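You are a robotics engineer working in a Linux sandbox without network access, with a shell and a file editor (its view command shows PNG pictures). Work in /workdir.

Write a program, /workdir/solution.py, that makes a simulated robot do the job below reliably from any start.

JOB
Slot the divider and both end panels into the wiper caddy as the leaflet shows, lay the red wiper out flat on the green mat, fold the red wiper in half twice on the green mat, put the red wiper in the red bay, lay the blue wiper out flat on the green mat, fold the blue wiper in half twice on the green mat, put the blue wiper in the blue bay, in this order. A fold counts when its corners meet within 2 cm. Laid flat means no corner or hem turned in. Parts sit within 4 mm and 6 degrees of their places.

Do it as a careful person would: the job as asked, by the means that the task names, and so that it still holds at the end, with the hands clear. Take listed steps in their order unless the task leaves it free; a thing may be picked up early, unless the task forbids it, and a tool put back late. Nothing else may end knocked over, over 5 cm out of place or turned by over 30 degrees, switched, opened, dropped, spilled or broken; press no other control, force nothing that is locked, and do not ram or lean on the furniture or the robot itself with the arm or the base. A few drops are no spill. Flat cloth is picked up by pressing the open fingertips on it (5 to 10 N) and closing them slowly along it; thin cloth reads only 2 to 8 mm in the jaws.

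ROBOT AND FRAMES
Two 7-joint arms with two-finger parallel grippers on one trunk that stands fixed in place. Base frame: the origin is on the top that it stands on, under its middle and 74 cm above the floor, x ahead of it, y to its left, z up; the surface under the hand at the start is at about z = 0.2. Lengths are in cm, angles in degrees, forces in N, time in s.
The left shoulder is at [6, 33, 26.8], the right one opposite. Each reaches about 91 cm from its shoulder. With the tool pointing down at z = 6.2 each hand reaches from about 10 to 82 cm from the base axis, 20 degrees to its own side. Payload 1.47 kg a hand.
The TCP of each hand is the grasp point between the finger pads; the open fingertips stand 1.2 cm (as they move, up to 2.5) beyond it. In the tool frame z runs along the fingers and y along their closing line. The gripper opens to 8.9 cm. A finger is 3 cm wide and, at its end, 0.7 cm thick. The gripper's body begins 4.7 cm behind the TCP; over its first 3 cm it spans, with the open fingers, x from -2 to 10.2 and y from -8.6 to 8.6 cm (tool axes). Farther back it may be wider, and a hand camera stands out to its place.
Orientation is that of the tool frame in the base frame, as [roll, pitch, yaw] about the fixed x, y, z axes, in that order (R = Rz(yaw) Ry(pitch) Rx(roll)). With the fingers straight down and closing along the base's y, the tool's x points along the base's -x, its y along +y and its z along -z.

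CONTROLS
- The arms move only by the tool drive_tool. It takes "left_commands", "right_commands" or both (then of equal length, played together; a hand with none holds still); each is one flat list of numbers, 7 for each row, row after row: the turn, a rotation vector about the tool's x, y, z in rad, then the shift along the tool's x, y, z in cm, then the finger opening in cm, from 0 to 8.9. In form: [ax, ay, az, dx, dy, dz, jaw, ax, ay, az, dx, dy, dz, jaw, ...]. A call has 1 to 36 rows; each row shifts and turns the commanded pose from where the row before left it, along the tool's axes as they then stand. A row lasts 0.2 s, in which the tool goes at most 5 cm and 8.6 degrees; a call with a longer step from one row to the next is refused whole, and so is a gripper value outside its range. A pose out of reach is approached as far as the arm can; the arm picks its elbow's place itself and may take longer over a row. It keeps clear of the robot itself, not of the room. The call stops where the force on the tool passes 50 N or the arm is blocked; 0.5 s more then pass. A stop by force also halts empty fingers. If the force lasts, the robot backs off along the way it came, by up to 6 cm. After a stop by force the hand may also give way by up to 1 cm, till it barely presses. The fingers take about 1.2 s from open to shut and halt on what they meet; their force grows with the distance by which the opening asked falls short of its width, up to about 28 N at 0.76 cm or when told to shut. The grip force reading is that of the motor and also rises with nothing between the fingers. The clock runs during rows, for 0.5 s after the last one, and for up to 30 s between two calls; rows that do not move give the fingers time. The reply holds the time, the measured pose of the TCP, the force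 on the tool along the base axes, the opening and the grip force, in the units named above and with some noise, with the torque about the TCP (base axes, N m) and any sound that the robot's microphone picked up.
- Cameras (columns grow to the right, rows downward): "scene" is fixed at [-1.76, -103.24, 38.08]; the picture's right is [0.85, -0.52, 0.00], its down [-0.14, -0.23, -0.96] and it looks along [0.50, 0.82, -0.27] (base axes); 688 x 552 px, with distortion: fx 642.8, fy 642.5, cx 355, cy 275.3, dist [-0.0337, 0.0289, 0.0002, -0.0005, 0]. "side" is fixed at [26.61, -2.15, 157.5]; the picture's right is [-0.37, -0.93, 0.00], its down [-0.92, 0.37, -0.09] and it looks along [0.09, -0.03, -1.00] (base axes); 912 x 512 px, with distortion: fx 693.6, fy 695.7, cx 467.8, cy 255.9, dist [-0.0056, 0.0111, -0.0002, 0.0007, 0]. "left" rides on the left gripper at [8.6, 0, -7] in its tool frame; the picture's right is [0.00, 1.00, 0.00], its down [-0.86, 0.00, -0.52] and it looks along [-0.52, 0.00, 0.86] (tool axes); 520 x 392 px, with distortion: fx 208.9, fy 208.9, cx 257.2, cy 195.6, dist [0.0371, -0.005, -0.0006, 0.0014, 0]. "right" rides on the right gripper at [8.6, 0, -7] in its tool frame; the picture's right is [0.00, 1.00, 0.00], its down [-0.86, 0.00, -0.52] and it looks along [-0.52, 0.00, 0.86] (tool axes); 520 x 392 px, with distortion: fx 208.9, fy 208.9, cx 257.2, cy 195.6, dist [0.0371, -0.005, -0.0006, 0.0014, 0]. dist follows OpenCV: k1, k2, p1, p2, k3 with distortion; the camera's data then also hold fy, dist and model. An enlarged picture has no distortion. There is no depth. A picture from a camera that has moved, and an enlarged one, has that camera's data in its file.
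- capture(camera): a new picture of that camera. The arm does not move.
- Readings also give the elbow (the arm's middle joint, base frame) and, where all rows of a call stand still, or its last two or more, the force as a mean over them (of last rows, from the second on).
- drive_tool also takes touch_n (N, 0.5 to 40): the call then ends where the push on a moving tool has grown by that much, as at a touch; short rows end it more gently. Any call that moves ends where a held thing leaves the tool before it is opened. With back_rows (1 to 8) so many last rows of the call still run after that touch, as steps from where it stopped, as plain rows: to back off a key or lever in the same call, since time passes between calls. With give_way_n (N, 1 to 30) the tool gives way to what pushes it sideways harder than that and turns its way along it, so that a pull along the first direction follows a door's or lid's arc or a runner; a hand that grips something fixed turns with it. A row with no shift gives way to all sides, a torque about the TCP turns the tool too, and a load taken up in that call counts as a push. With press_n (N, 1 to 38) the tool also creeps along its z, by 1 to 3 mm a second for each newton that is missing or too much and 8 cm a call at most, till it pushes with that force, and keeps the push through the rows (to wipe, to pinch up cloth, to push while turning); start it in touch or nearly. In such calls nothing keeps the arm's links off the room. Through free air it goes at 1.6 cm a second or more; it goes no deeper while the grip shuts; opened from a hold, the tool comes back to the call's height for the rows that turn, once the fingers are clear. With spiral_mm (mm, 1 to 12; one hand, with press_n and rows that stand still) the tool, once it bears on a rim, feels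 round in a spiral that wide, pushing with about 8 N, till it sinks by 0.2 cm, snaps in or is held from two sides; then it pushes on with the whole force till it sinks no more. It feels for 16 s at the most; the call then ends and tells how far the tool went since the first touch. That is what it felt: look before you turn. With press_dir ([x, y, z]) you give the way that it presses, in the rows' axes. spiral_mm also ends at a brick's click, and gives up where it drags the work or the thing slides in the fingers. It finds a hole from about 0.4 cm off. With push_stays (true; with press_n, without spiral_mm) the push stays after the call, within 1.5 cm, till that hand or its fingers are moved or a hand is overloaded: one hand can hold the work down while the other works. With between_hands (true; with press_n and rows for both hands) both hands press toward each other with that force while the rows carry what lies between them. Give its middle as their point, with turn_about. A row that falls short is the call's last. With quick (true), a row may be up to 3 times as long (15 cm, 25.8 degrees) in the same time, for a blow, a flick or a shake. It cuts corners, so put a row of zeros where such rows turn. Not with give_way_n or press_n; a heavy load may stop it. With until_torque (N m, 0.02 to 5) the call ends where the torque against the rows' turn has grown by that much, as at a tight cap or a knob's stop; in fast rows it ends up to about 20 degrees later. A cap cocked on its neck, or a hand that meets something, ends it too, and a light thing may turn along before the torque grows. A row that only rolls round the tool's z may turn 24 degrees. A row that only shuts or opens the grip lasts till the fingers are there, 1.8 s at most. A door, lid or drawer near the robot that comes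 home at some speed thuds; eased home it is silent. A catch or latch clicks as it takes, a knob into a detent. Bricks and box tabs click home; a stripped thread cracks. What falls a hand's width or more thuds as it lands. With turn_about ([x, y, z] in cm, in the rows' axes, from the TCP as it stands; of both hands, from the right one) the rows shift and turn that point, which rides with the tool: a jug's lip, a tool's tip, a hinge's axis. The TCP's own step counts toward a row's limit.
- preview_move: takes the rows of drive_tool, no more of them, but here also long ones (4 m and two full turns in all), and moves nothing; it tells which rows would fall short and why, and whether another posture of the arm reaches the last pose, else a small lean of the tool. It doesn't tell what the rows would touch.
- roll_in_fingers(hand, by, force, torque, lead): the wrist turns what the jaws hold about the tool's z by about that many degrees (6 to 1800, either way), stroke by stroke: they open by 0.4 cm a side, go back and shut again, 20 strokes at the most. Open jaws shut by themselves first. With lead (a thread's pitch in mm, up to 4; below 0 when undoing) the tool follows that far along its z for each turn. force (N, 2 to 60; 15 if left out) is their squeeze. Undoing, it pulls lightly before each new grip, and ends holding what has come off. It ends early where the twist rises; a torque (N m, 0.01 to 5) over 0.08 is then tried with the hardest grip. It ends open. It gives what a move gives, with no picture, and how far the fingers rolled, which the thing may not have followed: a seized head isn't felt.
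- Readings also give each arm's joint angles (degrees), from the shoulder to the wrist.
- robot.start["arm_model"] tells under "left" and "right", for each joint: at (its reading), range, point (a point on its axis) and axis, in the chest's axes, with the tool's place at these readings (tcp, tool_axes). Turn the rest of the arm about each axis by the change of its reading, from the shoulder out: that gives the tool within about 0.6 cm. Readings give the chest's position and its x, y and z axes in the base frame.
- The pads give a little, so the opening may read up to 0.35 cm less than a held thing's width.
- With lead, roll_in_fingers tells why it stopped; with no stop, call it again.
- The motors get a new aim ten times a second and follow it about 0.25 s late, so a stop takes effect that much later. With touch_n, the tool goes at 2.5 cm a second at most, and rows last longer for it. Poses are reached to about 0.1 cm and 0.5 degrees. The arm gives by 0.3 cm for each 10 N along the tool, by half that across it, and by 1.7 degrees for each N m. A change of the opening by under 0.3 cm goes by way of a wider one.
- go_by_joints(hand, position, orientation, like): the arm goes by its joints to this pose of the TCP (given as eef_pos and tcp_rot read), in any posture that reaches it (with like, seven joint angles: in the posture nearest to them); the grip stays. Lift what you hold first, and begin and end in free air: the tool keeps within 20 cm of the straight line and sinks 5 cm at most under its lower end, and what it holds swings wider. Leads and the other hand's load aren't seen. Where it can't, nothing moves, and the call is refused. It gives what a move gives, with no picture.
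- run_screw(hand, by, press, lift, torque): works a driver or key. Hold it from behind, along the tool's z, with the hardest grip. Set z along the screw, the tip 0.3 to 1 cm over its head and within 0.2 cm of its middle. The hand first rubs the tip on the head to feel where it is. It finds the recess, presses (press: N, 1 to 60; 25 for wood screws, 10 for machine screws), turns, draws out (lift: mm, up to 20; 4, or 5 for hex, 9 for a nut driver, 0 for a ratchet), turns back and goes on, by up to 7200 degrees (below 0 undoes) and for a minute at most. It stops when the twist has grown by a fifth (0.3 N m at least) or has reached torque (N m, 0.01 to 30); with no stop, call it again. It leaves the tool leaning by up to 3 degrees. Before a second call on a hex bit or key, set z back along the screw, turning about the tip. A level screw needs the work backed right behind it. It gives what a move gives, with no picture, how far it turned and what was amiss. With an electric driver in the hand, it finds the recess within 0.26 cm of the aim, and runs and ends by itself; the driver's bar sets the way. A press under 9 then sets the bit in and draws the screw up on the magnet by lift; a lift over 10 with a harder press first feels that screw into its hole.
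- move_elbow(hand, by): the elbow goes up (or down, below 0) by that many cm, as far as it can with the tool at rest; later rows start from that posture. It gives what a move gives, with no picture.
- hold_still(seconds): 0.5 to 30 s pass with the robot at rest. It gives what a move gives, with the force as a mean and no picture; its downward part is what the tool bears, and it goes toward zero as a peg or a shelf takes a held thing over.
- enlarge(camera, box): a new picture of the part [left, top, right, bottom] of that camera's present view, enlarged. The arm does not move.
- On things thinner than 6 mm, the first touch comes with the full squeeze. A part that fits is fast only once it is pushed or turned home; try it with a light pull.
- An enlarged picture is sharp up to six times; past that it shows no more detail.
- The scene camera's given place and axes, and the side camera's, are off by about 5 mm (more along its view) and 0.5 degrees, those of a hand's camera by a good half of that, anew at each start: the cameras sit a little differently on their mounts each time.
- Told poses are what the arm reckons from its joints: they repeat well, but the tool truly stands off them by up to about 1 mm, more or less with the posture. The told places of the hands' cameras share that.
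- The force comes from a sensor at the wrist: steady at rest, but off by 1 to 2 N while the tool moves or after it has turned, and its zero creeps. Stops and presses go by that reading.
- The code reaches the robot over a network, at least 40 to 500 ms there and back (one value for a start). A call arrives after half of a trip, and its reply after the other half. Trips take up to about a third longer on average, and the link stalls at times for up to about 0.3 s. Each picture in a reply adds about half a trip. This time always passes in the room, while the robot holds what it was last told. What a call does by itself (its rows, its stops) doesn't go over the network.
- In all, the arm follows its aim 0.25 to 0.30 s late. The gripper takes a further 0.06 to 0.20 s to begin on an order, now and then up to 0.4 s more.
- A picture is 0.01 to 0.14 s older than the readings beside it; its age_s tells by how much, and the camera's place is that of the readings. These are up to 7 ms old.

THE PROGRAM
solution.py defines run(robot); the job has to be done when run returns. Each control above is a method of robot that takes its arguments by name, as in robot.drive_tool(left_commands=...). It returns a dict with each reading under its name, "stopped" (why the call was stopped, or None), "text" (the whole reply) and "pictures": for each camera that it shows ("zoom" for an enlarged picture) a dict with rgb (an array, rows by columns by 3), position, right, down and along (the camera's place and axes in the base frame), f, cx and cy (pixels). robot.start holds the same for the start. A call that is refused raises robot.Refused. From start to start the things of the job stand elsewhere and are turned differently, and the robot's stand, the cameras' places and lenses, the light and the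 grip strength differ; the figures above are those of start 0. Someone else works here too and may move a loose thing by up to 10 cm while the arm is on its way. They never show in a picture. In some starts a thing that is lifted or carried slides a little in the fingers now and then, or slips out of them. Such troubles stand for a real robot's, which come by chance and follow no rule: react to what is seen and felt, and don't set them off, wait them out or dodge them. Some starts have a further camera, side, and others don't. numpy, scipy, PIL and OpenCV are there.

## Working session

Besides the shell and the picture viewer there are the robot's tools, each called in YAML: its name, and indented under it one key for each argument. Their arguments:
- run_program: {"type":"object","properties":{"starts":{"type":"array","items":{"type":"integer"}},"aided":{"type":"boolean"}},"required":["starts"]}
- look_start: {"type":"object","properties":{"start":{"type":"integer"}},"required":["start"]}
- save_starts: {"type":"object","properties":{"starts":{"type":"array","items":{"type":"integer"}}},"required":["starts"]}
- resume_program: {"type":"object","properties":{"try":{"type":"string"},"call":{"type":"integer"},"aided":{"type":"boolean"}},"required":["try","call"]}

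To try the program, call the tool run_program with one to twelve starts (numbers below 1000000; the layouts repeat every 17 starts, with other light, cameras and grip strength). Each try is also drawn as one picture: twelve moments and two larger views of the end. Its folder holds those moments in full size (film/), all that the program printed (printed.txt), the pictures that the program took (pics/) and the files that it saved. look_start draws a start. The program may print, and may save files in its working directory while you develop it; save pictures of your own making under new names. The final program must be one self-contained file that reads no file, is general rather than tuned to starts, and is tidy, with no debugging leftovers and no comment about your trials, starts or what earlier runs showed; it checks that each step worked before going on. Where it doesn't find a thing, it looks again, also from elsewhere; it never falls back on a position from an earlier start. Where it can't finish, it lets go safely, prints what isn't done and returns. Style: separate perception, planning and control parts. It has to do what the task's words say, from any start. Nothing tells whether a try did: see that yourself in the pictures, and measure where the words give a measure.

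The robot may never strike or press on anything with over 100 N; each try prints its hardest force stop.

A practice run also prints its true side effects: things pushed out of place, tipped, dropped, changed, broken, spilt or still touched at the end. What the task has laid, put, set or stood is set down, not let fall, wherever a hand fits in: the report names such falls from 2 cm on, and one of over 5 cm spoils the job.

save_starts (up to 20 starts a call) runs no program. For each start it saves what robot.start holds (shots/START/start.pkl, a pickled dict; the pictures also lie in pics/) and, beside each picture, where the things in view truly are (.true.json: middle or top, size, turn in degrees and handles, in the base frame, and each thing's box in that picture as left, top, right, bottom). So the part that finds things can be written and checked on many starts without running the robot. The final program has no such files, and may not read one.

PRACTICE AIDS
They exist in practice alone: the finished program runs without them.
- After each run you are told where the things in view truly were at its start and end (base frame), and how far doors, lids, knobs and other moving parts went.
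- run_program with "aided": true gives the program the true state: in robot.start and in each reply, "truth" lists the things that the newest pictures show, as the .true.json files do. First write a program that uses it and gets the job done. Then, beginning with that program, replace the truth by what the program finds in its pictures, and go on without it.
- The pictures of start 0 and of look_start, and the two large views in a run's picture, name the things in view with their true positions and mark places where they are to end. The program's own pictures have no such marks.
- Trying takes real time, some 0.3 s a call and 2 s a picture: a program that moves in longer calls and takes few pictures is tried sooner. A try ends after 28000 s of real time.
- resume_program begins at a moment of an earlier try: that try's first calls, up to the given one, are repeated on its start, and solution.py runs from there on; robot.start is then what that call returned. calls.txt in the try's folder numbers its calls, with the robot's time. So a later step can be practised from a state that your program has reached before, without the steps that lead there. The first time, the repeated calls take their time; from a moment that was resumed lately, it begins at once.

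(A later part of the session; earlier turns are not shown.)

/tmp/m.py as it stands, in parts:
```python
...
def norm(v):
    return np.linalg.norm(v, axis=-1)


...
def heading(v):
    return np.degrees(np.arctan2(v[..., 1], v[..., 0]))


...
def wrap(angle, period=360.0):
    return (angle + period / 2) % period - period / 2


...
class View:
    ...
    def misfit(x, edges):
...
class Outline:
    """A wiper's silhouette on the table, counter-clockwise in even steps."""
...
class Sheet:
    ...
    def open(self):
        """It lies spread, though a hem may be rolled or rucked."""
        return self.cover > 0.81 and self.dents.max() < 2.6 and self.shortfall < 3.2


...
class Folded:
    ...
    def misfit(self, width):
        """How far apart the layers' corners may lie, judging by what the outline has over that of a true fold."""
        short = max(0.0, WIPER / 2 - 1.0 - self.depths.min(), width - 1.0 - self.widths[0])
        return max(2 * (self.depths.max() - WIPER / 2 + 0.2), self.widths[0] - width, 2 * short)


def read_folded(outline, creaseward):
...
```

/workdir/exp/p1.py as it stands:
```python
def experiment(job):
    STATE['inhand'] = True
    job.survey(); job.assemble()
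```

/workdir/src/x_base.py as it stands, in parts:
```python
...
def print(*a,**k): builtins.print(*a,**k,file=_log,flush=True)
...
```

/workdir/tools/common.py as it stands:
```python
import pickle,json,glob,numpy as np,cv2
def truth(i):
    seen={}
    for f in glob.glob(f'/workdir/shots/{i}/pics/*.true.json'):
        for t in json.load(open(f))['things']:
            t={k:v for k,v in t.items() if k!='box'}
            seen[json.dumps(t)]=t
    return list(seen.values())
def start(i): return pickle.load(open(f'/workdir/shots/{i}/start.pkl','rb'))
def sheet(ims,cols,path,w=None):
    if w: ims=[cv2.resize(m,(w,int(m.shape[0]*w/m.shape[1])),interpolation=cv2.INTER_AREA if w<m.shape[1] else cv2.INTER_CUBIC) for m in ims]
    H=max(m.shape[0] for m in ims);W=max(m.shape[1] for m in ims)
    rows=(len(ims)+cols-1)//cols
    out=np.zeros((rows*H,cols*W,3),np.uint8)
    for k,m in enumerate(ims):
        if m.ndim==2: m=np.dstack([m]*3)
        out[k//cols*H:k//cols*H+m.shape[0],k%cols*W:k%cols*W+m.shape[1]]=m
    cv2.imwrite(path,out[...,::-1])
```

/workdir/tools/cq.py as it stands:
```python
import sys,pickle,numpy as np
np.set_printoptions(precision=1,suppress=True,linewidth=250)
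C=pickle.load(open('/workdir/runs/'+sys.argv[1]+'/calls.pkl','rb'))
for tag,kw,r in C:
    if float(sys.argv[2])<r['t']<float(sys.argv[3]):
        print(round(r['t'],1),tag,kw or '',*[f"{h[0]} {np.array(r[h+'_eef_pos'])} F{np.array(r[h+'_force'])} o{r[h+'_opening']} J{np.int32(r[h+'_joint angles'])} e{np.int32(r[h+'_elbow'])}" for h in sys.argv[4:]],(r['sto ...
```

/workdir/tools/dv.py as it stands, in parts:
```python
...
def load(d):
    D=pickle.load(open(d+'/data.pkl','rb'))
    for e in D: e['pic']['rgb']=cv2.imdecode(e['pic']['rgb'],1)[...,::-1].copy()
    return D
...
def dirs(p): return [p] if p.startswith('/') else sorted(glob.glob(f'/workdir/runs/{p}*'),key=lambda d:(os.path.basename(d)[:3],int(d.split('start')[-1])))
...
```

```bash
cd /workdir; cat tools/fv.py; cat tools/mock.py; cat /tmp/p1.py; nproc; free -g | head -2
```

```text
import sys; sys.path[:0]=['/workdir/tools','/tmp']
from dv import *
# fv.py cols width run:n,n ...: folded wipers from above, enhanced, with true corners
ims=[]
for a in sys.argv[3:]:
  r,ns=a.split(':'); D=load('/workdir/runs/'+r)
  for e in D:
    if str(e['n']) not in ns.split(','): continue
    v=view(e); T=e['truth'] or []; T=T['things'] if isinstance(T,dict) else T
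    W=[t for t in T if 'own_corners' in t]; t=min(W,key=lambda t: np.ptp(np.array(t['own_corners'])[:,:2],axis=0).max()+m.norm(np.array(t['centre'][:2])-v.eye[:2])/3)
    c=np.array(t['centre'][:2]); S=20; H=10.5; z=1.0 if e['tag']=='bay_content' else .6
    g=np.stack(np.meshgrid(np.arange(H,-H,-1/S),np.arange(H,-H,-1/S),indexing='ij'),-1)+c
    px=v.project(m.lift(g,z)).astype(np.float32); im=cv2.remap(e['pic']['rgb'],px[...,0],px[...,1],cv2.INTER_CUBIC)
    im=np.uint8(255*(im/255.)**.7); C=np.array(t['own_corners'])
    for j,q in enumerate(C):
        p=v.ground(v.project(q)[None],z)[0]; p=(int((c[1]+H-p[1])*S),int((c[0]+H-p[0])*S)); cv2.circle(im,p,2,(255,255,0),-1)
    cv2.putText(im,f"{r.split('start')[1]}#{e['n']} {m.norm(C[:,None]-C).max():.1f} z{C[:,2].max():.1f}",(3,20),0,.7,(255,255,255),2); ims.append(im)
sheet(ims,int(sys.argv[1]),'/workdir/v/a.png',int(sys.argv[2]))
import sys,os,importlib.util; sys.path.insert(0,'/workdir/tools')
from common import *
from scipy.spatial.transform import Rotation as R
os.makedirs('/tmp/mock',exist_ok=True); os.chdir('/tmp/mock')
spec=importlib.util.spec_from_file_location('sol','/workdir/solution.py'); S=importlib.util.module_from_spec(spec); sys.modules['sol']=S; spec.loader.exec_module(S)
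class Mock:
    class Refused(Exception): pass
    def __init__(s,i):
        s.start=start(i); s.T=truth(i); s.t=0; s.p={h:np.array(s.start[h+'_eef_pos']) for h in S.HANDS}; s.R={h:R.from_euler('xyz',s.start[h+'_tcp_rot'],degrees=True) for h in S.HANDS}
        s.j={h:8.9 for h in S.HANDS}; s.stage={'red':0,'blue':0}; s.cad=np.array(s.get('wiper caddy')[0]['centre'][:2]); s.cloth={}; s.held=None
        for c in s.stage: m=np.array(s.get(c+' wiper')[0]['centre'][:2]); s.cloth[c]=m+np.array([[8,-9],[8,-2],[5,5],[-2,9],[-7,2],[-4,-6],[1,-9]])
    def get(s,n): return [t for t in s.T if t['name']==n]
    def reply(s,stop=None):
        r={'t':s.t,'stopped':stop,'text':'t: ','pictures':{}}
        for h in S.HANDS: r.update({h+'_eef_pos':s.p[h].tolist(),h+'_tcp_rot':s.R[h].as_euler('xyz',degrees=True).tolist(),h+'_opening':max(s.j[h],.36),h+'_force':[0,0,0],h+'_moment':[0,0,0],h+'_grip_force':1,h+'_joint angles':[0,0,0,0,0,0,float(S.wrap(S.SIDE[h]*(S.pose_from(s.p[h],s.R[h],np.zeros(7))[3]-S.azimuth(h,s.p[h]))-180))]})
        return r
    def drive_tool(s,**k):
        for h in S.HANDS:
            if h+'_commands' in k:
                rows=np.reshape(k[h+'_commands'],(-1,7)); assert 1<=len(rows)<=36; q=3 if k.get('quick') else 1
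                for r in rows:
                    assert np.linalg.norm(r[3:6])<=5*q and np.degrees(np.linalg.norm(r[:3]))<=8.6*q,r
                    s.p[h]=s.p[h]+s.R[h].apply(r[3:6]); s.R[h]=s.R[h]*R.from_rotvec(r[:3])
                    if s.j[h]>0 and r[6]==0 and s.p[h][2]>4: s.held=min([t for t in s.T if t['name'].startswith('caddy ')],key=lambda t:np.linalg.norm(t['centre'][:2]-s.p[h][:2]))
                    if s.held and s.j[h]==0 and r[6]>0: (s.held.update(centre=[s.p[h][0],s.cad[1],3],yaw=90,foot_top_z=[.6,0]) if abs(s.p[h][1]-s.cad[1])<9 else s.held.update(centre=[s.p[h][0],s.p[h][1],3],yaw=float(S.heading(s.R[h].apply([1,0,0]))))); s.held=None
                    s.j[h]=r[6]
        s.t+=.2*len(rows)+.6; return s.reply()
    def go_by_joints(s,hand,position,orientation,like):
        s.p[hand]=np.array(position); s.R[hand]=R.from_euler('xyz',orientation,degrees=True); s.t+=4; return s.reply()
    def preview_move(s,**k): return {'text':'every row is in reach'}
    def pic(s,h,f,cx,cy):
        ax=s.R[h].apply([[0,1,0],[-.857,0,-.515],[-.515,0,.857]]); o=s.p[h]+s.R[h].apply([8.6,0,-7]); im=np.full((392,520,3),110,np.uint8)
        def poly(P,z,col):
            P=np.array(P,float); P=P if P.shape[1]==3 else S.lift(P,z); P=np.concatenate([np.linspace(a,b,20) for a,b in zip(P,np.roll(P,-1,0))]); c=(P-o)@ax.T; c[:,2]=np.maximum(c[:,2],1)
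            cv2.fillPoly(im,[np.int32(np.clip(c[:,:2]/c[:,2:]*f+[cx,cy],-9000,9000)*16)],col,cv2.LINE_AA,4)
        Q=np.array([[-1,-1],[1,-1],[1,1],[-1,1]]); poly(s.cad+[5.8,22]+Q*[25.8,32.5],.2,(55,90,60)); poly(s.cad+Q*[19.5,9.3],.6,(125,125,125))
        poly(s.cad+[-8.9,0]+Q*[5.5,6.5],.6,(170,60,50)); poly(s.cad+[8.9,0]+Q*[5.5,6.5],.6,(55,90,150))
        L=s.get('wiper caddy leaflet')[0]; F=S.Frame(np.array(L['centre'][:2]),L['yaw']%180-90); poly(S.lift(F.out(Q*[9.6,21]),[.2,20,20,.2]),0,(200,190,170))
        for t in s.T:
            if t['name'].startswith('caddy '):
                F=S.Frame(np.array(t['centre'][:2]),t['yaw']); z=t['foot_top_z'][0]; H=t['size'][2]; poly(F.out(Q*[7.5,1.4]),z+.25,(190,190,190)); poly(S.lift(F.out(Q*[8.9,0]),[z,z,z+H,z+H]),0,(90,90,90)); poly(F.out(Q*[8.9,.15]),z+H,(230,230,230))
        for c,col in (('red',(170,60,55)),('blue',(55,90,150))): poly(s.cloth[c],.45,col)
        return dict(rgb=im,position=o,right=ax[0],down=ax[1],along=ax[2],f=f,cx=cx,cy=cy)
    def tr(s): return [dict(name=c+' wiper',own_corners=np.c_[s.corn.get(c,s.cloth[c][:4] if len(s.cloth[c])>3 else s.cloth[c][[0,1,2,2]]),[.3,.5,.7,.9]].tolist(),lies_open=True,top_z=1) for c in s.cloth]
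    corn={}
    def capture(s,camera): return {'truth':s.tr(),'pictures':{camera:s.pic(camera,209,257,196)}}
    def enlarge(s,camera,box):
        if camera=='scene': camera='left'
        k=520/(box[2]-box[0]); return {'truth':s.tr(),'pictures':{'zoom':s.pic(camera,209*k,(257-box[0])*k,(196-box[1])*k)}}
M=Mock(int(sys.argv[1])); Q=np.array([[-1,-1],[1,-1],[1,1],[-1,1.]])
def hook(name,fn,before=False):
    if not hasattr(S.Job,name): return
    f=getattr(S.Job,name)
    def g(self,*a,**k):
        if before: fn(self,a,None)
        r=f(self,*a,**k)
        if not before: fn(self,a,r)
        return r
    setattr(S.Job,name,g)
def setc(c,P): M.cloth[c]=P; M.last=c; M.corn.pop(c,None)
sp=lambda j:j.table.spot()[0]
hook('lay_from_tip',lambda j,a,r:setc(a[0],j.table.mat.frame.out([[15,0],[8.5,-25],[15,-37],[21.5,-25]])))
def spr(j,a,r):
    if not r: return
    n=M.stage[a[0]]; M.stage[a[0]]+=1
    setc(a[0],sp(j).out([[[-9,0],[9,-18],[9,18]],Q*[12.5,13.75]+[-4,0] if a[0]=='red' else Q*[13.75,12.6]][min(n,1)]))
hook('lay_from_pair',spr)
def sl(j,a,r):
    if r: setc(a[0],j.table.sighted[a[0]]+Q*13.75)
hook('slide',sl)
hook('fold',lambda j,a,r:setc(a[0],S.Frame(j.table.sighted[a[0]],float(S.heading(r))).out(Q*[6.9,13.75 if S.STATE['stage']==1 else 6.9])))
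hook('stow',lambda j,a,r:setc(a[0],j.table.bay(a[0]).out(Q*(7 if not os.environ.get('BAD') else 8.8))))
hook('unstow',lambda j,a,r:setc(a[0],sp(j).out(Q*7)))
if os.environ.get('CURL'): hook('slide',lambda j,a,r:r and setc(a[0],j.table.sighted[a[0]]+np.array([[-13.75,-13.75],[13.75,-13.75],[13.75,12.2],[12.2,13.75],[-13.75,13.75]])))
if hasattr(S,'experiment'):
    M.cloth['red']=np.array([37.1,-1.7])+Q*[6.9 if os.environ.get('STRIP')=='1' else 13.75,6.9 if os.environ.get('STRIP')=='2' else 13.75]; M.last='red'
S.run(M); print(open('log.txt').read())
import re
def sub(path, old, new, count=1):
    s=open(path).read(); assert s.count(old)>=1, (path, old[:60]); assert count!=1 or s.count(old)==1, ('many', old[:60]); open(path,'w').write(s.replace(old,new))
def cut(path, start, end, new=''):
    s=open(path).read(); i=s.index(start); j=len(s) if end is None else s.index(end,i); open(path,'w').write(s[:i]+new+s[j:])
2
               total        used        free      shared  buff/cache   available
Mem:               3           0           3           0           0           3
```

```bash
cd /workdir; for d in runs/03[0-9]* runs/04[0-6]*; do echo "$d $(grep -E 'end; real' $d/log.txt 2>/dev/null | tail -1) first: $(grep -E '^ *[0-9]+\.[0-9]' $d/log.txt 2>/dev/null | head -1 | cut -c1-8)"; done; ls runs/046_start3 runs/030*; head -c 1500 runs/046_start3/printed.txt
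```

```text
runs/030_start0   81.0 end; real 84 first:    6.3 s
runs/031_start0 1236.9 end; real 3306 first:    1.1  
runs/031_start1 1402.5 end; real 3393 first:    1.2  
runs/031_start10 1256.4 end; real 3325 first:    0.9  
runs/031_start13 1119.7 end; real 3378 first:    1.1  
runs/031_start2 1345.0 end; real 3314 first:    0.9  
runs/031_start3 1252.2 end; real 3343 first:    1.1  
runs/031_start4 1294.1 end; real 3422 first:    1.1  
runs/031_start5  448.7 end; real 597 first:    8.8  
runs/031_start6  247.6 end; real 344 first:    0.9  
runs/031_start7 1344.8 end; real 3391 first:    0.9  
runs/031_start8 1243.1 end; real 3351 first:    1.1  
runs/031_start9 1509.5 end; real 3485 first:    1.0  
runs/032_start0  563.8 end; real 1299 first:    1.0  
runs/032_start10  566.6 end; real 1287 first:    1.0  
runs/032_start11  581.5 end; real 1302 first:    0.9  
runs/032_start12  506.6 end; real 1287 first:    0.9  
runs/032_start13  582.8 end; real 1353 first:    1.1  
runs/032_start14  592.6 end; real 1377 first:    0.9  
runs/032_start15  524.8 end; real 1267 first:    8.5  
runs/032_start16  608.0 end; real 1346 first:    1.1  
runs/032_start3  546.8 end; real 1334 first:    1.1  
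runs/032_start4  522.7 end; real 1312 first:    1.1  
runs/032_start5  570.0 end; real 1379 first:    9.6  
runs/032_start8  488.0 end; real 1276 first:    1.1  
runs/033_start13  491.0 end; real 290 first:  392.0  
runs/034_start13  490.8 end; real 134 first:  437.2  
runs/035_start13  498.6 end; real 219 first:  437.2  
runs/036_start13  503.9 end; real 352 first:  392.0  
runs/037_start13  506.6 end; real 157 first:  445.2  
runs/038_start13  516.5 end; real 192 first:  445.7  
runs/039_start13  555.9 end; real 442 first:  389.1 >
runs/040_start13  591.4 end; real 539 first:  392.1  
runs/041_start0 1073.8 end; real 3038 first:    1.0  
runs/041_start1 1328.6 end; real 3056 first:    1.1  
runs/041_start10 1046.3 end; real 1217 first:    0.9  
runs/041_start12 1212.8 end; real 3104 first:    0.8  
runs/041_start2 1198.6 end; real 3073 first:    0.8  
runs/041_start3 1242.9 end; real 3112 first:    1.0  
runs/041_start4 1251.8 end; real 3018 first:    1.0  
runs/041_start5 1199.3 end; real 3142 first:    8.8  
runs/041_start6  443.9 end; real 537 first:    0.8  
runs/041_start7 1271.6 end; real 3009 first:    0.9  
runs/041_start8  401.0 end; real 467 first:    1.0  
runs/041_start9 1226.9 end; real 3103 first:    0.9  
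runs/042_start13  433.8 end; real 104 first:  392.1  
runs/043_start13  511.8 end; real 361 first:  392.1  
runs/044_start13  585.0 end; real 403 first:  445.2  
runs/045_start13  554.4 end; real 439 first:  445.1  
runs/046_start0 1041.4 end; real 3218 first:    1.0  
runs/046_start1 1185.3 end; real 3376 first:    1.1  
runs/046_start10 1032.3 end; real 3186 first:    0.9  
runs/046_start12 1138.3 end; real 3130 first:    0.9  
runs/046_start14 1303.0 end; real 2339 first:    0.9  
runs/046_start15 1287.3 end; real 3523 first:   10.2  
runs/046_start2 1047.8 end; real 3150 first:    0.9  
runs/046_start3 1228.2 end; real 3564 first:    1.1  
runs/046_start4 1204.4 end; real 3518 first:    1.1  
runs/046_start6 1221.4 end; real 3163 first:    0.9  
runs/046_start7 1531.6 end; real 3868 first:    0.9  
runs/046_start8 1140.5 end; real 3193 first:    1.1  
runs/030_start0:
calls.pkl
calls.txt
data.pkl
film
film.png
log.txt
pics
printed.txt
solution.py

runs/046_start3:
calls.pkl
calls.txt
data.pkl
film
film.png
log.txt
pics
printed.txt
solution.py
```

```bash
cd /workdir; python tools/seq.py 046 0 1 2 3 4 6 7 8 10 15 | cut -c1-900
```

```text
== 0 
  194r| .23 K .44 D .41 ? H .44 H .42 H .42 K .36 D .42 K .33 D .42 H .91/3.5 H .83/4.5 H .87/3.3 H .82/5.0 ? K .36 D .49 K .33 D .36 H END 1041
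== 1 
  290r| .31 K .44 D .50 H .87/2.7 S .91/2.1 H .87/2.7 !a_pose_was_out_of_reach .94/1.4 S .97/1.1 I .98/0.8 I .98/0.8 F1#41:0.8<0.6> F2#44:6.6<2.7> 
  770r| .26 ? H .27 H .27 ? K .25 ? K .22 K .26 K .30 D .35 ? ? H END 1185
== 2 
  211r| .22 K .43 D .36 H .87/3.0 S .95/1.5 S .96/1.0 F1#30:0.8<0.8> F2#33:0.8<1.3> STOW BAY#41<1.9> 
  593b| .25 K .27 D .33 ? H .22 K .29 D .35 ? H .39 H .47 ? ? K .46 D END 1047
== 3 
  198r| .22 K .40 D .40 H .91/3.6 H .84/3.4 S .99/1.1 I 1.0/1.3 I .99/1.4 S 1.0/1.3 S 1.0/0.6 F1#40:0.7<1.6> F2#43:1.2<1.2> STOW BAY#51<1.1> 
  690b| .18 K .50 D .51 H .82/3.8 H .84/3.4 S .99/1.1 I .99/1.2 I .99/1.2 S .99/1.5 S .99/1.4 S 1.0/0.5 F1#77:0.6<1.2> F2#80:0.9<1.5> STOW BAY#88<2.6> END 1228
== 4 
  221r| .15 K .40 D .38 ? H .88/2.8 S .97/1.3 I 1.0/0.5 F1#30:0.8<0.5> F2#33:1.2<1.1> STOW BAY#41<1.8> 
  600b| .17 K .27 D .27 ? ? K .26 ? K .26 D .37 ? H .79 H .86/2.9 S .99/0.9 I .98/1.5 I .98/0.8 F1#68:0.3<1.0> F2#71:0.9<2.5> STOW BAY#79<4.0> END 1204
== 6 
  207r| .20 K .46 D .43 ? H .44 K .40 D .43 ? H .77 H .84/3.5 S .91/3.0 S .92/2.0 S .91/2.8 S .86/5.0 H .87/3.0 !a_pose_was_out_of_reach .91/3.8 ? K .65 D .58 H .81/4.1 H .77 H .85/3.8 H .77 ? H END 1221
== 7 
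  365r| .24 K .49 D .53 ? H .62 H .81/4.0 S .97/1.5 I .98/1.9 I .99/2.5 I .99/2.6 S 1.0/2.2 S !red_wiper_was_not_found .97/1.4 I S .97/1.4 I ? H .90/2.1 S 1.0/0.5 I 1.0/0.4 F1#57:0.7<0.5> !pinch_missed_cloth 
  1005r| .47 H .53 H .60 ? K .68 H .77 H .89/2.5 S .99/1.0 I !red_wiper_was_not_found .99/0.3 F1#76:0.7<0.7> F2#79:1.7<1.2> STOW BAY#87<1.7> 
  1529b| END 1531
== 8 
  231r| .16 K .39 D .50 H .70 H .81/4.0 S .95/1.7 S .98/0.8 I .98/0.5 F1#37:0.7<1.7> F2#40:1.2<2.6> STOW BAY#48<3.9> 
  660b| .26 K .25 D .34 H .53 H .73 ? H .56 K .74 H .82/3.9 ? H END 1140
== 10 
  209r| .20 K .37 D .29 H .39 K .32 D .20 H .16 K .36 D .43 ? H .34 ? K .29 D .40 H .41 ? H .28 K .38 D .53 H END 1032
== 15 
  230r| .19 K .37 D .38 H .80/4.3 H .81/4.0 S .97/1.6 I .99/1.6 I .98/1.9 !(left_hand):_force_on_tool .99/1.7 S .94/2.3 S .92/2.5 H .91/2.0 S .98/0.9 I .99/0.5 F1#46:0.5<1.4> F2#49:0.8<2.4> STOW BAY#57<2.6> 
  881b| .26 K .39 D .43 H .60 H .82/3.8 S .98/0.7 I .98/0.6 F1#75:0.3<1.7> F2#78:8.4<1.6> 
  1282b| END 1287
```

```bash
cd /workdir; grep -n -m3 "robot's body" runs/046_start14/log.txt; n=$(grep -n -m1 "robot's body" runs/046_start14/log.txt | cut -d: -f1); sed -n "$((n-14)),$((n+16))p" runs/046_start14/log.txt | cut -c1-250; echo; grep -B8 -A3 "was not found" runs/046_start7/log.txt | cut -c1-220 | head -60
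```

```text
126: 749.7       ! right hand out of reach, approached as far as the arm can: row 1 (row 1: the arm would meet the robot's body; short by 3.5 cm and 0.0 degrees)
129: 751.6       ! right hand out of reach, approached as far as the arm can: row 1 (row 1: the arm would meet the robot's body; short by 3.8 cm and 0.0 degrees)
131: 757.4       ! right hand out of reach, approached as far as the arm can: row 1 (row 1: the arm would meet the robot's body; short by 3.8 cm and 0.0 degrees)
 635.2       joints l [-32.0, -7.5, -7.0, 106.7, -0.8, 80.8, -132.4] 5.7s
 640.9       joints r [45.1, -25.6, -8.5, 122.8, -3.7, 82.3, -122.4] 2.2s
 662.2   empty_handed l ok 0.24; r ok 0.24;
 662.2   layover 1 ahead [-0.0, 1.0] {'left': ([46.4, -6.2], -133, 0.24), 'right': ([22.9, -7.2], -126, 0.24)}
 682.2       joints l [36.0, -7.6, -0.3, 106.8, -0.1, 80.7, -134.7] 1.8s
 688.0   see_wiper #45 l cover 0.504 fault 10.9 dent [0.3, 0.2, 0.2, 0.2] ruck [0.0, 0.14, 0.0, 0.04] curl [0.3, 0.4, 0.3, 0.2] mat 0.99
         TRUE [[21.7, -10.9, 0.7], [48.6, -9.4, 0.4], [49.3, -9.2, 0.3], [21.8, -10.9, 0.3]] open 0.5 top 1.4 sides [26.9, 0.7, 27.6, 0.4] max 27.7
 688.0   folded1 #45 misfit 0.8 depths [13.9, 13.7, 13.7] widths [27.4, 27.7] ang 93.3 true [[-6.5, 13.9, 0.7], [-6.5, -13.0, 0.4], [-6.3, -13.7, 0.3], [-6.5, 13.8, 0.3]] GAPS [0.4, 0.7, 26.8, 26.9, 27.6, 27.7]
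 688.0 > fold red
 689.8       joints r [-38.8, -7.4, -0.6, 106.7, -0.2, 80.8, 125.3] 5.3s
 695.1       joints l [42.9, -7.7, 2.2, 107.0, 0.4, 80.6, 126.9] 6.0s
 733.7   empty_handed l ok 0.24; r ok 0.32;
 733.7   layover 2 ahead [-1.0, -0.1] {'right': ([35.6, -9.8], 125, 0.32), 'left': ([34.9, 1.8], 140, 0.24)}
 735.7    lifted #46 [0.32, 0.24]
 749.7       ! right hand out of reach, approached as far as the arm can: row 1 (row 1: the arm would meet the robot's body; short by 3.5 cm and 0.0 degrees)
 750.6   TROUBLE in fold a pose was out of reach
 750.6 > let_go
 751.6       ! right hand out of reach, approached as far as the arm can: row 1 (row 1: the arm would meet the robot's body; short by 3.8 cm and 0.0 degrees)
 753.8 > flatten red
 757.4       ! right hand out of reach, approached as far as the arm can: row 1 (row 1: the arm would meet the robot's body; short by 3.8 cm and 0.0 degrees)
 758.3       ! right hand out of reach, approached as far as the arm can: row 1 (row 1: the arm would meet the robot's body; short by 3.8 cm and 0.0 degrees)
 759.1       ! right hand out of reach, approached as far as the arm can: row 1 (row 1: the arm would meet the robot's body; short by 3.8 cm and 0.0 degrees)
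 760.5       ! right hand out of reach, approached as far as the arm can: row 1 (row 1: the arm would meet the robot's body; short by 3.8 cm and 0.0 degrees)
 762.3       joints l [-41.1, -7.4, 1.5, 106.7, 0.2, 80.9, 91.6] 1.8s
 767.4       ! right hand out of reach, approached as far as the arm can: row 1 (row 1: the arm would meet the robot's body; short by 3.8 cm and 0.0 degrees)
 768.5   see_wiper #47 l cover 0.266 fault 16.1 dent [1.4, 0.5, 0.8, 0.8] ruck [0.27, 0.14, 0.0, 0.14] curl [1.6, 1.6, 0.3, 1.2] mat 1.00
         TRUE [[36.3, -12.0, 1.4], [38.6, -12.3, 1.3], [39.6, -12.3, 0.7], [38.6, -12.2, 0.3]] open 0.26 top 2.8 sides [2.3, 1.2, 1.1, 2.6] max 3.4
 768.5 > lay_from_tip red
 771.6       ! right hand out of reach, approached as far as the arm can: row 1 (row 1: the arm would meet the robot's body; short by 3.8 cm and 0.0 degrees)
 772.5   TROUBLE in lay_from_tip a pose was out of reach
 772.5 > let_go

 696.1   stroke False [([20.8, -7.3], [-5.8, 0.6]), ([20.6, -25.9], [-5.8, -0.8])]
 696.1   stroke False [([20.9, -2.3], [-5.8, 0.6]), ([20.7, -20.9], [-5.8, -0.8])]
 707.2   stroke True [([20.8, -14.1], [-5.8, -0.1])]
 707.2       ! left hand out of reach, approached as far as the arm can: row 2 (row 2: the arm would meet the other arm; short by 1.6 cm and 0.0 degrees)
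 708.4       ! left hand out of reach, approached as far as the arm can: row 1 (row 1: the arm would meet the other arm; short by 1.6 cm and 0.0 degrees)
 709.2       ! left hand out of reach, approached as far as the arm can: row 1 (row 1: the arm would meet the other arm; short by 1.7 cm and 0.0 degrees)
 710.1       ! left hand out of reach, approached as far as the arm can: row 1 (row 1: the arm would meet the other arm; short by 1.7 cm and 0.0 degrees)
 711.0       ! left hand out of reach, approached as far as the arm can: row 1 (row 1: the arm would meet the other arm; short by 1.7 cm and 0.0 degrees)
 711.9   TROUBLE in see_wiper the red wiper was not found
 711.9 > let_go
 711.9       ! left hand out of reach, approached as far as the arm can: row 1 (row 1: the arm would meet the other arm; short by 1.7 cm and 0.0 degrees)
 716.0       joints l [65.9, -11.0, 2.2, 110.4, 0.2, 80.5, -26.5] 1.5s
--
         TRUE [[19.0, 3.8, 0.3], [16.7, -23.1, 1.0], [42.0, -26.9, 0.3], [46.3, 0.3, 0.3]] open 0.98 top 1.8 sides [27.0, 25.6, 27.5, 27.5] max 38.4
1335.9   IRON [0]
1341.6       joints l [-42.4, -7.5, 2.7, 106.7, 0.4, 81.0, 22.1] 3.2s
1358.0       ! left hand out of reach, approached as far as the arm can: row 3 (row 3: the arm would meet the other arm; short by 2.3 cm and 0.0 degrees)
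1359.3       ! left hand out of reach, approached as far as the arm can: row 1 (row 1: the arm would meet the other arm; short by 3.9 cm and 0.0 degrees)
1360.2       ! left hand out of reach, approached as far as the arm can: row 1 (row 1: the arm would meet the other arm; short by 4.0 cm and 0.0 degrees)
1361.1       ! left hand out of reach, approached as far as the arm can: row 1 (row 1: the arm would meet the other arm; short by 4.0 cm and 0.0 degrees)
1362.0       ! left hand out of reach, approached as far as the arm can: row 1 (row 1: the arm would meet the other arm; short by 4.0 cm and 0.0 degrees)
1362.9   TROUBLE in see_wiper the red wiper was not found
1362.9 > let_go
1365.7       joints l [69.4, -7.5, -1.6, 106.7, 0.1, 80.8, -33.9] 2.3s
1370.5   see_wiper #74 l cover 0.998 fault 0.3 dent [0.2, 0.3, 0.1, 0.1] ruck [0.01, 0.01, 0.0, 0.0] curl [0.1, 0.3, 0.0, 0.1] mat 0.99
```

```bash
cd /workdir; cat runs/04[16]_start*/log.txt | grep "TROUBLE" | sed -E 's/^ *[0-9.]+ +//; s/[0-9]+(\.[0-9]+)?/N/g' | cut -c1-140 | sort | uniq -c | sort -rn | head -40; cat tools/dv.py | head -30
```

```text
     45 TROUBLE in lay_from_tip a pose was out of reach
     24 TROUBLE in lay_from_tip stopped in row N (left hand): the held thing left the tool; the commanded pose is now the measured one
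      7 TROUBLE in insert no standing end panel was found
      6 TROUBLE in slot_panel stopped in row N (right hand): the held thing left the tool; the commanded pose is now the measured one
      6 TROUBLE in insert stopped in row N (right hand): the held thing left the tool; the commanded pose is now the measured one
      5 TROUBLE in insert no standing divider was found
      4 TROUBLE in insert the end panel does not go into its slot
      3 TROUBLE in is_seated a pose was out of reach
      2 TROUBLE in stroke a pose was out of reach
      2 TROUBLE in stand_up a pose was out of reach
      2 TROUBLE in see_wiper the red wiper was not found
      2 TROUBLE in right_panel a pose was out of reach
      2 TROUBLE in put_back stopped in row N (left hand): the force on the tool passed its limit at N N (the readings are from after the stop); the 
      2 TROUBLE in look_over_mat a pose was out of reach
      2 TROUBLE in lay_from_tip stopped in row N (right hand): the held thing left the tool; the commanded pose is now the measured one
      2 TROUBLE in lay_from_tip stopped in row N (left hand): the arm was blocked; the commanded pose is now the measured one
      2 TROUBLE in fold stopped in row N (left hand): the force on the tool passed its limit at N N (the readings are from after the stop); the comm
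      1 TROUBLE in tauten the wiper slipped from a hand
      1 TROUBLE in tauten stopped in row N (right hand): the held thing left the tool; the commanded pose is now the measured one
      1 TROUBLE in tauten stopped in row N (left hand): the held thing left the tool; the commanded pose is now the measured one
      1 TROUBLE in stroke stopped in row N (left hand): the force on the tool passed its limit at N N (the readings are from after the stop); the co
      1 TROUBLE in put_back stopped in row N (right hand): the force on the tool passed its limit at N N (the readings are from after the stop); the
      1 TROUBLE in lay_from_tip stopped in row N (right hand): the arm was blocked; the commanded pose is now the measured one
      1 TROUBLE in fold the pinch missed the cloth
      1 TROUBLE in fold the hands do not reach the middle of the wiper
      1 TROUBLE in fold stopped in row N (right hand): the force on the tool passed its limit at N N (the readings are from after the stop); the com
      1 TROUBLE in fold a pose was out of reach
      1 TROUBLE in flatten the red wiper does not come to lie flat
import sys,glob,os; sys.path[:0]=['/workdir/tools','/tmp']
from common import *
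import m
def load(d):
    D=pickle.load(open(d+'/data.pkl','rb'))
    for e in D: e['pic']['rgb']=cv2.imdecode(e['pic']['rgb'],1)[...,::-1].copy()
    return D
def view(e): return m.View(e['pic'],e['hand'] if e['hand'] in m.HANDS else None,e['err'])
def dirs(p): return [p] if p.startswith('/') else sorted(glob.glob(f'/workdir/runs/{p}*'),key=lambda d:(os.path.basename(d)[:3],int(d.split('start')[-1])))
def draw(e,label):
    im=e['pic']['rgb'].copy(); v=view(e); T=e['truth'] or []; T=T['things'] if isinstance(T,dict) else T
    for t in T:
        if 'own_corners' in t and not os.environ.get('RAW'):
            for k,c in enumerate(t['own_corners']):
                p=tuple(int(a) for a in v.project(np.array(c))); cv2.circle(im,p,2,(255,255,0),-1); cv2.putText(im,str(k),(p[0]+4,p[1]),0,.45,(255,255,0),1)
    cv2.putText(im,f"{label}#{e['n']}{e['hand'][0]} {e['tag']}",(3,20),0,.7,(255,255,0),2); return im
if __name__=='__main__':
    # dv.py cols width run:selector ...   selector = tags or numbers, comma separated
    ims=[]
    for a in sys.argv[3:]:
        p,sel=a.split(':'); sel=sel.split(',')
        for d in dirs(p):
            if os.path.exists(d+'/data.pkl'): ims+=[draw(e,d.split('start')[-1][-6:]) for e in load(d) if str(e['n']) in sel or e['tag'] in sel or any('-' in s and int(s.split('-')[0])<=e['n']<=int(s.split('-')[1]) for s in sel)]
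    print(len(ims)); sheet(ims,int(sys.argv[1]),'/workdir/v/a.png',int(sys.argv[2]))
```

```bash
cd /workdir; python tools/cq.py 046_start14 694 756 right | cut -c1-230; python tools/cq.py 046_start7 1340 1366 left | cut -c1-230; python tools/cq.py 046_start7 1340 1366 right | cut -c1-230 | head -4
```

```text
705.3 fold  r [35.6 -9.6  9. ] F[-1.4 -0.3 -1.9] o4.0 J[ -9  -2  49 143  -4  42 130] e[  8 -29  56] 
706.3 fold  r [35.6 -9.7  5. ] F[-1.1 -0.3 -1.9] o4.0 J[ -8   7  47 144 -17  35 140] e[ 13 -30  55] 
707.8 fold {'touch_n': 4.0} r [35.6 -9.6  3.1] F[-0.3 -0.2  1.9] o4.0 J[ -6  11  44 144 -24  33 145] e[ 15 -30  54] 
709.0 fold {'press_n': 4.0} r [35.6 -9.6  3.1] F[-0.3 -0.2  3.5] o4.0 J[ -6  11  44 144 -24  33 145] e[ 15 -30  54] 
710.5 fold {'press_n': 4.0} r [35.6 -8.8  3.1] F[ 0.  -1.9  4.1] o4.0 J[ -4  12  44 143 -25  34 147] e[ 16 -30  54] 
713.2 fold {'press_n': 4.0} r [35.7 -9.8  3.1] F[ 1.5 -1.8  5.2] o4.04 J[-46  19  74 156  10   9 102] e[ 17 -37  54] 
715.2 fold  r [35.7 -9.8  3.1] F[ 1.3 -1.4  5.3] o4.04 J[-46  19  74 156  10   9 102] e[ 17 -37  53] 
716.7 fold {'touch_n': 7.0} r [35.7 -9.8  3.1] F[ 1.4 -1.6  5.5] o4.04 J[-46  19  74 156  10   9 102] e[ 17 -37  53] 
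717.9 fold {'press_n': 7.0} r [35.7 -9.8  3. ] F[ 1.6 -3.5  7.6] o4.04 J[-46  19  74 156  10   9 102] e[ 17 -37  54] 
731.4 fold {'press_n': 7.0} r [35.7 -9.7  3.1] F[1.  0.1 7.5] o0.36 J[-47  19  74 156  10   9 101] e[ 17 -37  53] 
732.5 fold  r [35.7 -9.7  3.1] F[1.1 0.3 7.7] o0.36 J[-47  19  74 156  10   9 101] e[ 17 -37  53] 
733.7 fold  r [35.6 -9.7  4. ] F[1.1 0.8 0.1] o0.32 J[-53  18  81 156  11  11 101] e[ 16 -37  54] 
734.9 fold  r [35.5 -9.8  6.5] F[1.8 1.4 0.1] o0.32 J[-70  17  98 156  11  16 103] e[ 13 -38  55] 
735.7 fold  r [35.5 -9.8  6.5] F[0.9 1.7 0.2] o0.32 J[-70  17  98 156  11  17 103] e[ 13 -38  55] 
740.0 fold  r [ 45.8 -11.9  17.7] F[1.2 0.6 0.3] o0.32 J[-83  15 105 134   8  43 103] e[ 11 -38  55] 
741.2 fold  r [ 45.8 -11.9  17.7] F[0.9 0.7 0.3] o0.32 J[-83  15 105 134   8  43 103] e[ 11 -39  55] 
747.8 fold  r [ 26.9 -12.9   3.7] F[4.4 1.4 6. ] o0.32 J[-80  46  85 168 -74  25 162] e[ 14 -53  46] 
749.7 fold  r [ 26.4 -13.    3.5] F[1.3 0.1 0.2] o3.04 J[-81  52  84 168 -80  31 165] e[ 14 -55  44] 
750.6 fold  r [ 26.4 -13.    3.5] F[1.  0.5 0.3] o3.04 J[-81  52  84 168 -80  31 165] e[ 14 -55  44] 
751.6 let_go  r [ 26.4 -13.    3.5] F[1.1 0.5 0. ] o3.04 J[-81  52  84 168 -80  31 165] e[ 14 -55  44] 
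752.5 let_go  r [ 26.4 -13.    3.5] F[1.4 0.7 0.3] o3.04 J[-81  52  84 168 -80  31 165] e[ 14 -55  44] 
753.8 let_go  r [ 26.4 -13.    3.5] F[1.4 0.7 0. ] o3.04 J[-81  52  84 168 -80  31 165] e[ 14 -55  44] 
1340.7 flatten  l [39.8 61.  32. ] F[ 0.3 -0.2 -0.5] o8.88 J[-38  -8  -1 110   0  77 -94] e[ 6 33 56] 
1341.6 flatten  l [39.7 61.  34. ] F[ 0.6 -0.3 -0.6] o8.88 J[-38  -8  -1 107   0  80 -94] e[ 6 33 56] 
1350.0 flatten  l [ 19.7 -19.7   9. ] F[ 0.3 -0.2 -0.2] o0.32 J[ 29  36  52 107 -35  54  45] e[21 19 48] 
1351.0 flatten  l [ 19.8 -19.7   4.9] F[ 0.6 -0.3 -0.4] o0.32 J[ 32  39  48 108 -38  50  47] e[22 18 47] 
1352.5 flatten {'touch_n': 4.0} l [ 19.8 -19.7   2.9] F[-0.1 -0.1  0.1] o0.32 J[ 34  41  46 108 -40  48  49] e[22 17 46] 
1353.8 flatten {'press_n': 4.0} l [ 19.8 -19.7   2.8] F[-0.2  2.2  4.7] o0.32 J[ 34  41  46 108 -40  48  49] e[22 17 46] 
1356.9 flatten {'press_n': 4.0} l [ 17.6 -21.4   2.5] F[0.2 0.2 0.7] o6.04 J[ 38  43  45 105 -41  48  51] e[21 15 45] 
1358.0 flatten  l [ 17.6 -21.3   8.5] F[ 0.3  0.  -0.2] o6.04 J[ 35  37  49 105 -35  54  47] e[20 17 47] 
1359.3 see_wiper  l [ 17.4 -20.3  16.9] F[-0.1  0.   0.2] o6.04 J[ 28  28  57 103 -27  62  43] e[18 21 51] 
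1360.2 see_wiper  l [ 17.4 -20.1  17. ] F[ 0.  -0.1  0.2] o6.04 J[ 28  28  57 103 -27  62  43] e[18 21 51] 
1361.1 see_wiper  l [ 17.4 -20.1  17. ] F[ 0.1 -0.1  0.1] o6.04 J[ 28  28  57 103 -27  62  43] e[18 21 51] 
1362.0 see_wiper  l [ 17.4 -20.1  17. ] F[ 0.1 -0.1  0.2] o6.04 J[ 28  28  57 103 -27  62  43] e[18 21 51] 
1362.9 see_wiper  l [ 17.4 -20.1  17. ] F[ 0.2 -0.2  0. ] o6.04 J[ 28  28  57 103 -27  62  43] e[18 21 51] 
1364.2 let_go  l [ 24.3 -12.1  16.9] F[-0.3 -0.1 -0.2] o6.04 J[  6  15  64 118 -16  56  27] e[15 27 54] 
1365.7 see_wiper  l [22.6 -7.7 33.9] F[ 0.2  0.1 -0.2] o6.04 J[  0 -17  58 106  14  82   2] e[ 0 28 55] 
1340.7 flatten  r [ 40.1 -60.9  31.9] F[-1.4  0.2  0.5] o8.88 J[ -8  -8 -28 110  -4  77 113] e[  5 -35  56] 
1341.6 flatten  r [ 40.1 -60.9  31.9] F[-1.6  0.4  0.3] o8.88 J[ -8  -8 -28 110  -4  77 113] e[  5 -35  56] 
1350.0 flatten  r [ 40.1 -60.9  31.9] F[-1.5  0.1  0.4] o8.88 J[ -8  -8 -28 110  -4  77 113] e[  5 -35  56] 
1351.0 flatten  r [ 40.1 -60.9  31.9] F[-1.7 -0.2  0.4] o8.88 J[ -8  -8 -28 110  -4  77 113] e[  5 -35  56] 
```

```bash
cd /workdir; cat > tools/rf.py <<'E'
import sys; sys.path[:0]=['/workdir/tools','/tmp']
from dv import *
import types
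rows=[]
for d in dirs('041')+dirs('044')+dirs('045')+dirs('046'):
    if not os.path.exists(d+'/data.pkl'): continue
    for e in pickle.load(open(d+'/data.pkl','rb')):
        if e.get('creaseward') is None or 'outline' not in e: continue
        T=e['truth'] or []; T=T['things'] if isinstance(T,dict) else T
        t=[t for t in T if t['name']==e['colour']+' wiper']
        rows.append((os.path.basename(d),e['n'],e['stage'],e['outline'],e['creaseward'],np.array(t[0]['own_corners']) if t else None))
pickle.dump(rows,open('/tmp/rf.pkl','wb')); print(len(rows))
E
python tools/rf.py; cat > tools/rf2.py <<'E'
import sys,pickle,numpy as np,cv2; sys.path[:0]=['/tmp']
import m
class O:
    def __init__(s,p): s.points=p
    turn=m.Outline.turn
for d,n,st,P,cw,C in pickle.load(open('/tmp/rf.pkl','rb')):
    if st==3: continue
    g=sorted(m.norm(C[:,None]-C)[np.triu_indices(4,1)]) if C is not None else [0]*6
    g=g[1] if st==1 else g[-1]
    if g>12: continue
    try:
        k=m.read_folded(O(P),cw); print(d,n,st,'gap %.1f misfit %.1f'%(g,k.misfit(m.WIPER/st)),k.depths.round(1),k.widths.round(1),'ang %.1f'%m.wrap(k.frame.angle-m.heading(cw)),'rect %.1f'%m.wrap(O(P).turn()-m.heading(cw),90))
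    except m.Trouble as e: print(d,n,st,'gap %.1f'%g,e)
E
python tools/rf2.py > /tmp/rf_old.txt; awk '$3==2' /tmp/rf_old.txt
```

```text
78
041_start0 37 2 gap 2.8 misfit 2.5 [14.8 14.5 13.9] [14.6 13.6] ang 1.6 rect 1.3
041_start1 69 2 gap 3.1 misfit 0.9 [14.  14.  13.5] [14.3 13.5] ang 2.0 rect 2.6
041_start3 66 2 gap 1.5 misfit 1.6 [14.2 14.1 14.3] [14.3 14.1] ang 2.0 rect 2.5
041_start4 38 2 gap 3.1 misfit 4.9 [10.3 15.  11.3] [13.8 12.7] ang 15.1 rect 1.6
041_start5 59 2 gap 6.3 misfit 1.6 [13.7 14.3 13.4] [14.2 13.4] ang 2.0 rect 0.4
041_start9 52 2 gap 3.6 misfit 1.9 [13.  14.5 14.3] [14.  12.5] ang -8.1 rect -5.3
044_start13 6 2 gap 1.6 misfit 1.4 [14.3 14.1 14.1] [14.8 13.7] ang 3.9 rect 3.9
044_start13 11 2 gap 4.6 misfit 2.4 [14.1 14.8 14.1] [13.8 13.7] ang -0.7 rect -1.7
044_start13 16 2 gap 6.9 misfit 12.6 [10.8 13.9  6.4] [ 9.7 10.3] ang 2.8 rect -9.4
046_start1 44 2 gap 2.7 misfit 6.6 [ 9.5 14.3 12.1] [13.8 13.8] ang 5.5 rect 4.4
046_start2 33 2 gap 1.3 misfit 0.8 [12.7 13.8 14. ] [14.6 13.9] ang -1.8 rect 1.1
046_start3 43 2 gap 1.2 misfit 1.2 [13.9 14.  14.1] [14.4 13.9] ang 0.9 rect 1.3
046_start3 80 2 gap 1.5 misfit 0.9 [13.1 13.7 14. ] [14.1 13.6] ang -0.0 rect 2.9
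046_start4 33 2 gap 1.1 misfit 1.2 [14.1 13.8 13.8] [14.  13.8] ang -1.0 rect -2.0
046_start4 71 2 gap 2.5 misfit 0.9 [13.3 13.7 14. ] [13.9 13.8] ang -2.0 rect -2.4
046_start7 79 2 gap 1.2 misfit 1.7 [14.  14.3 14.4] [13.9 13.5] ang -0.4 rect 0.9
046_start8 40 2 gap 2.6 misfit 1.2 [13.3 14.1 14. ] [14.  13.8] ang -2.0 rect -0.7
046_start15 49 2 gap 2.4 misfit 0.8 [13.9 13.9 13.1] [14.5 13.8] ang 1.9 rect 0.6
046_start15 78 2 gap 1.6 misfit 8.4 [ 8.6 14.4 12.9] [13.7 13. ] ang -18.2 rect 0.7
```

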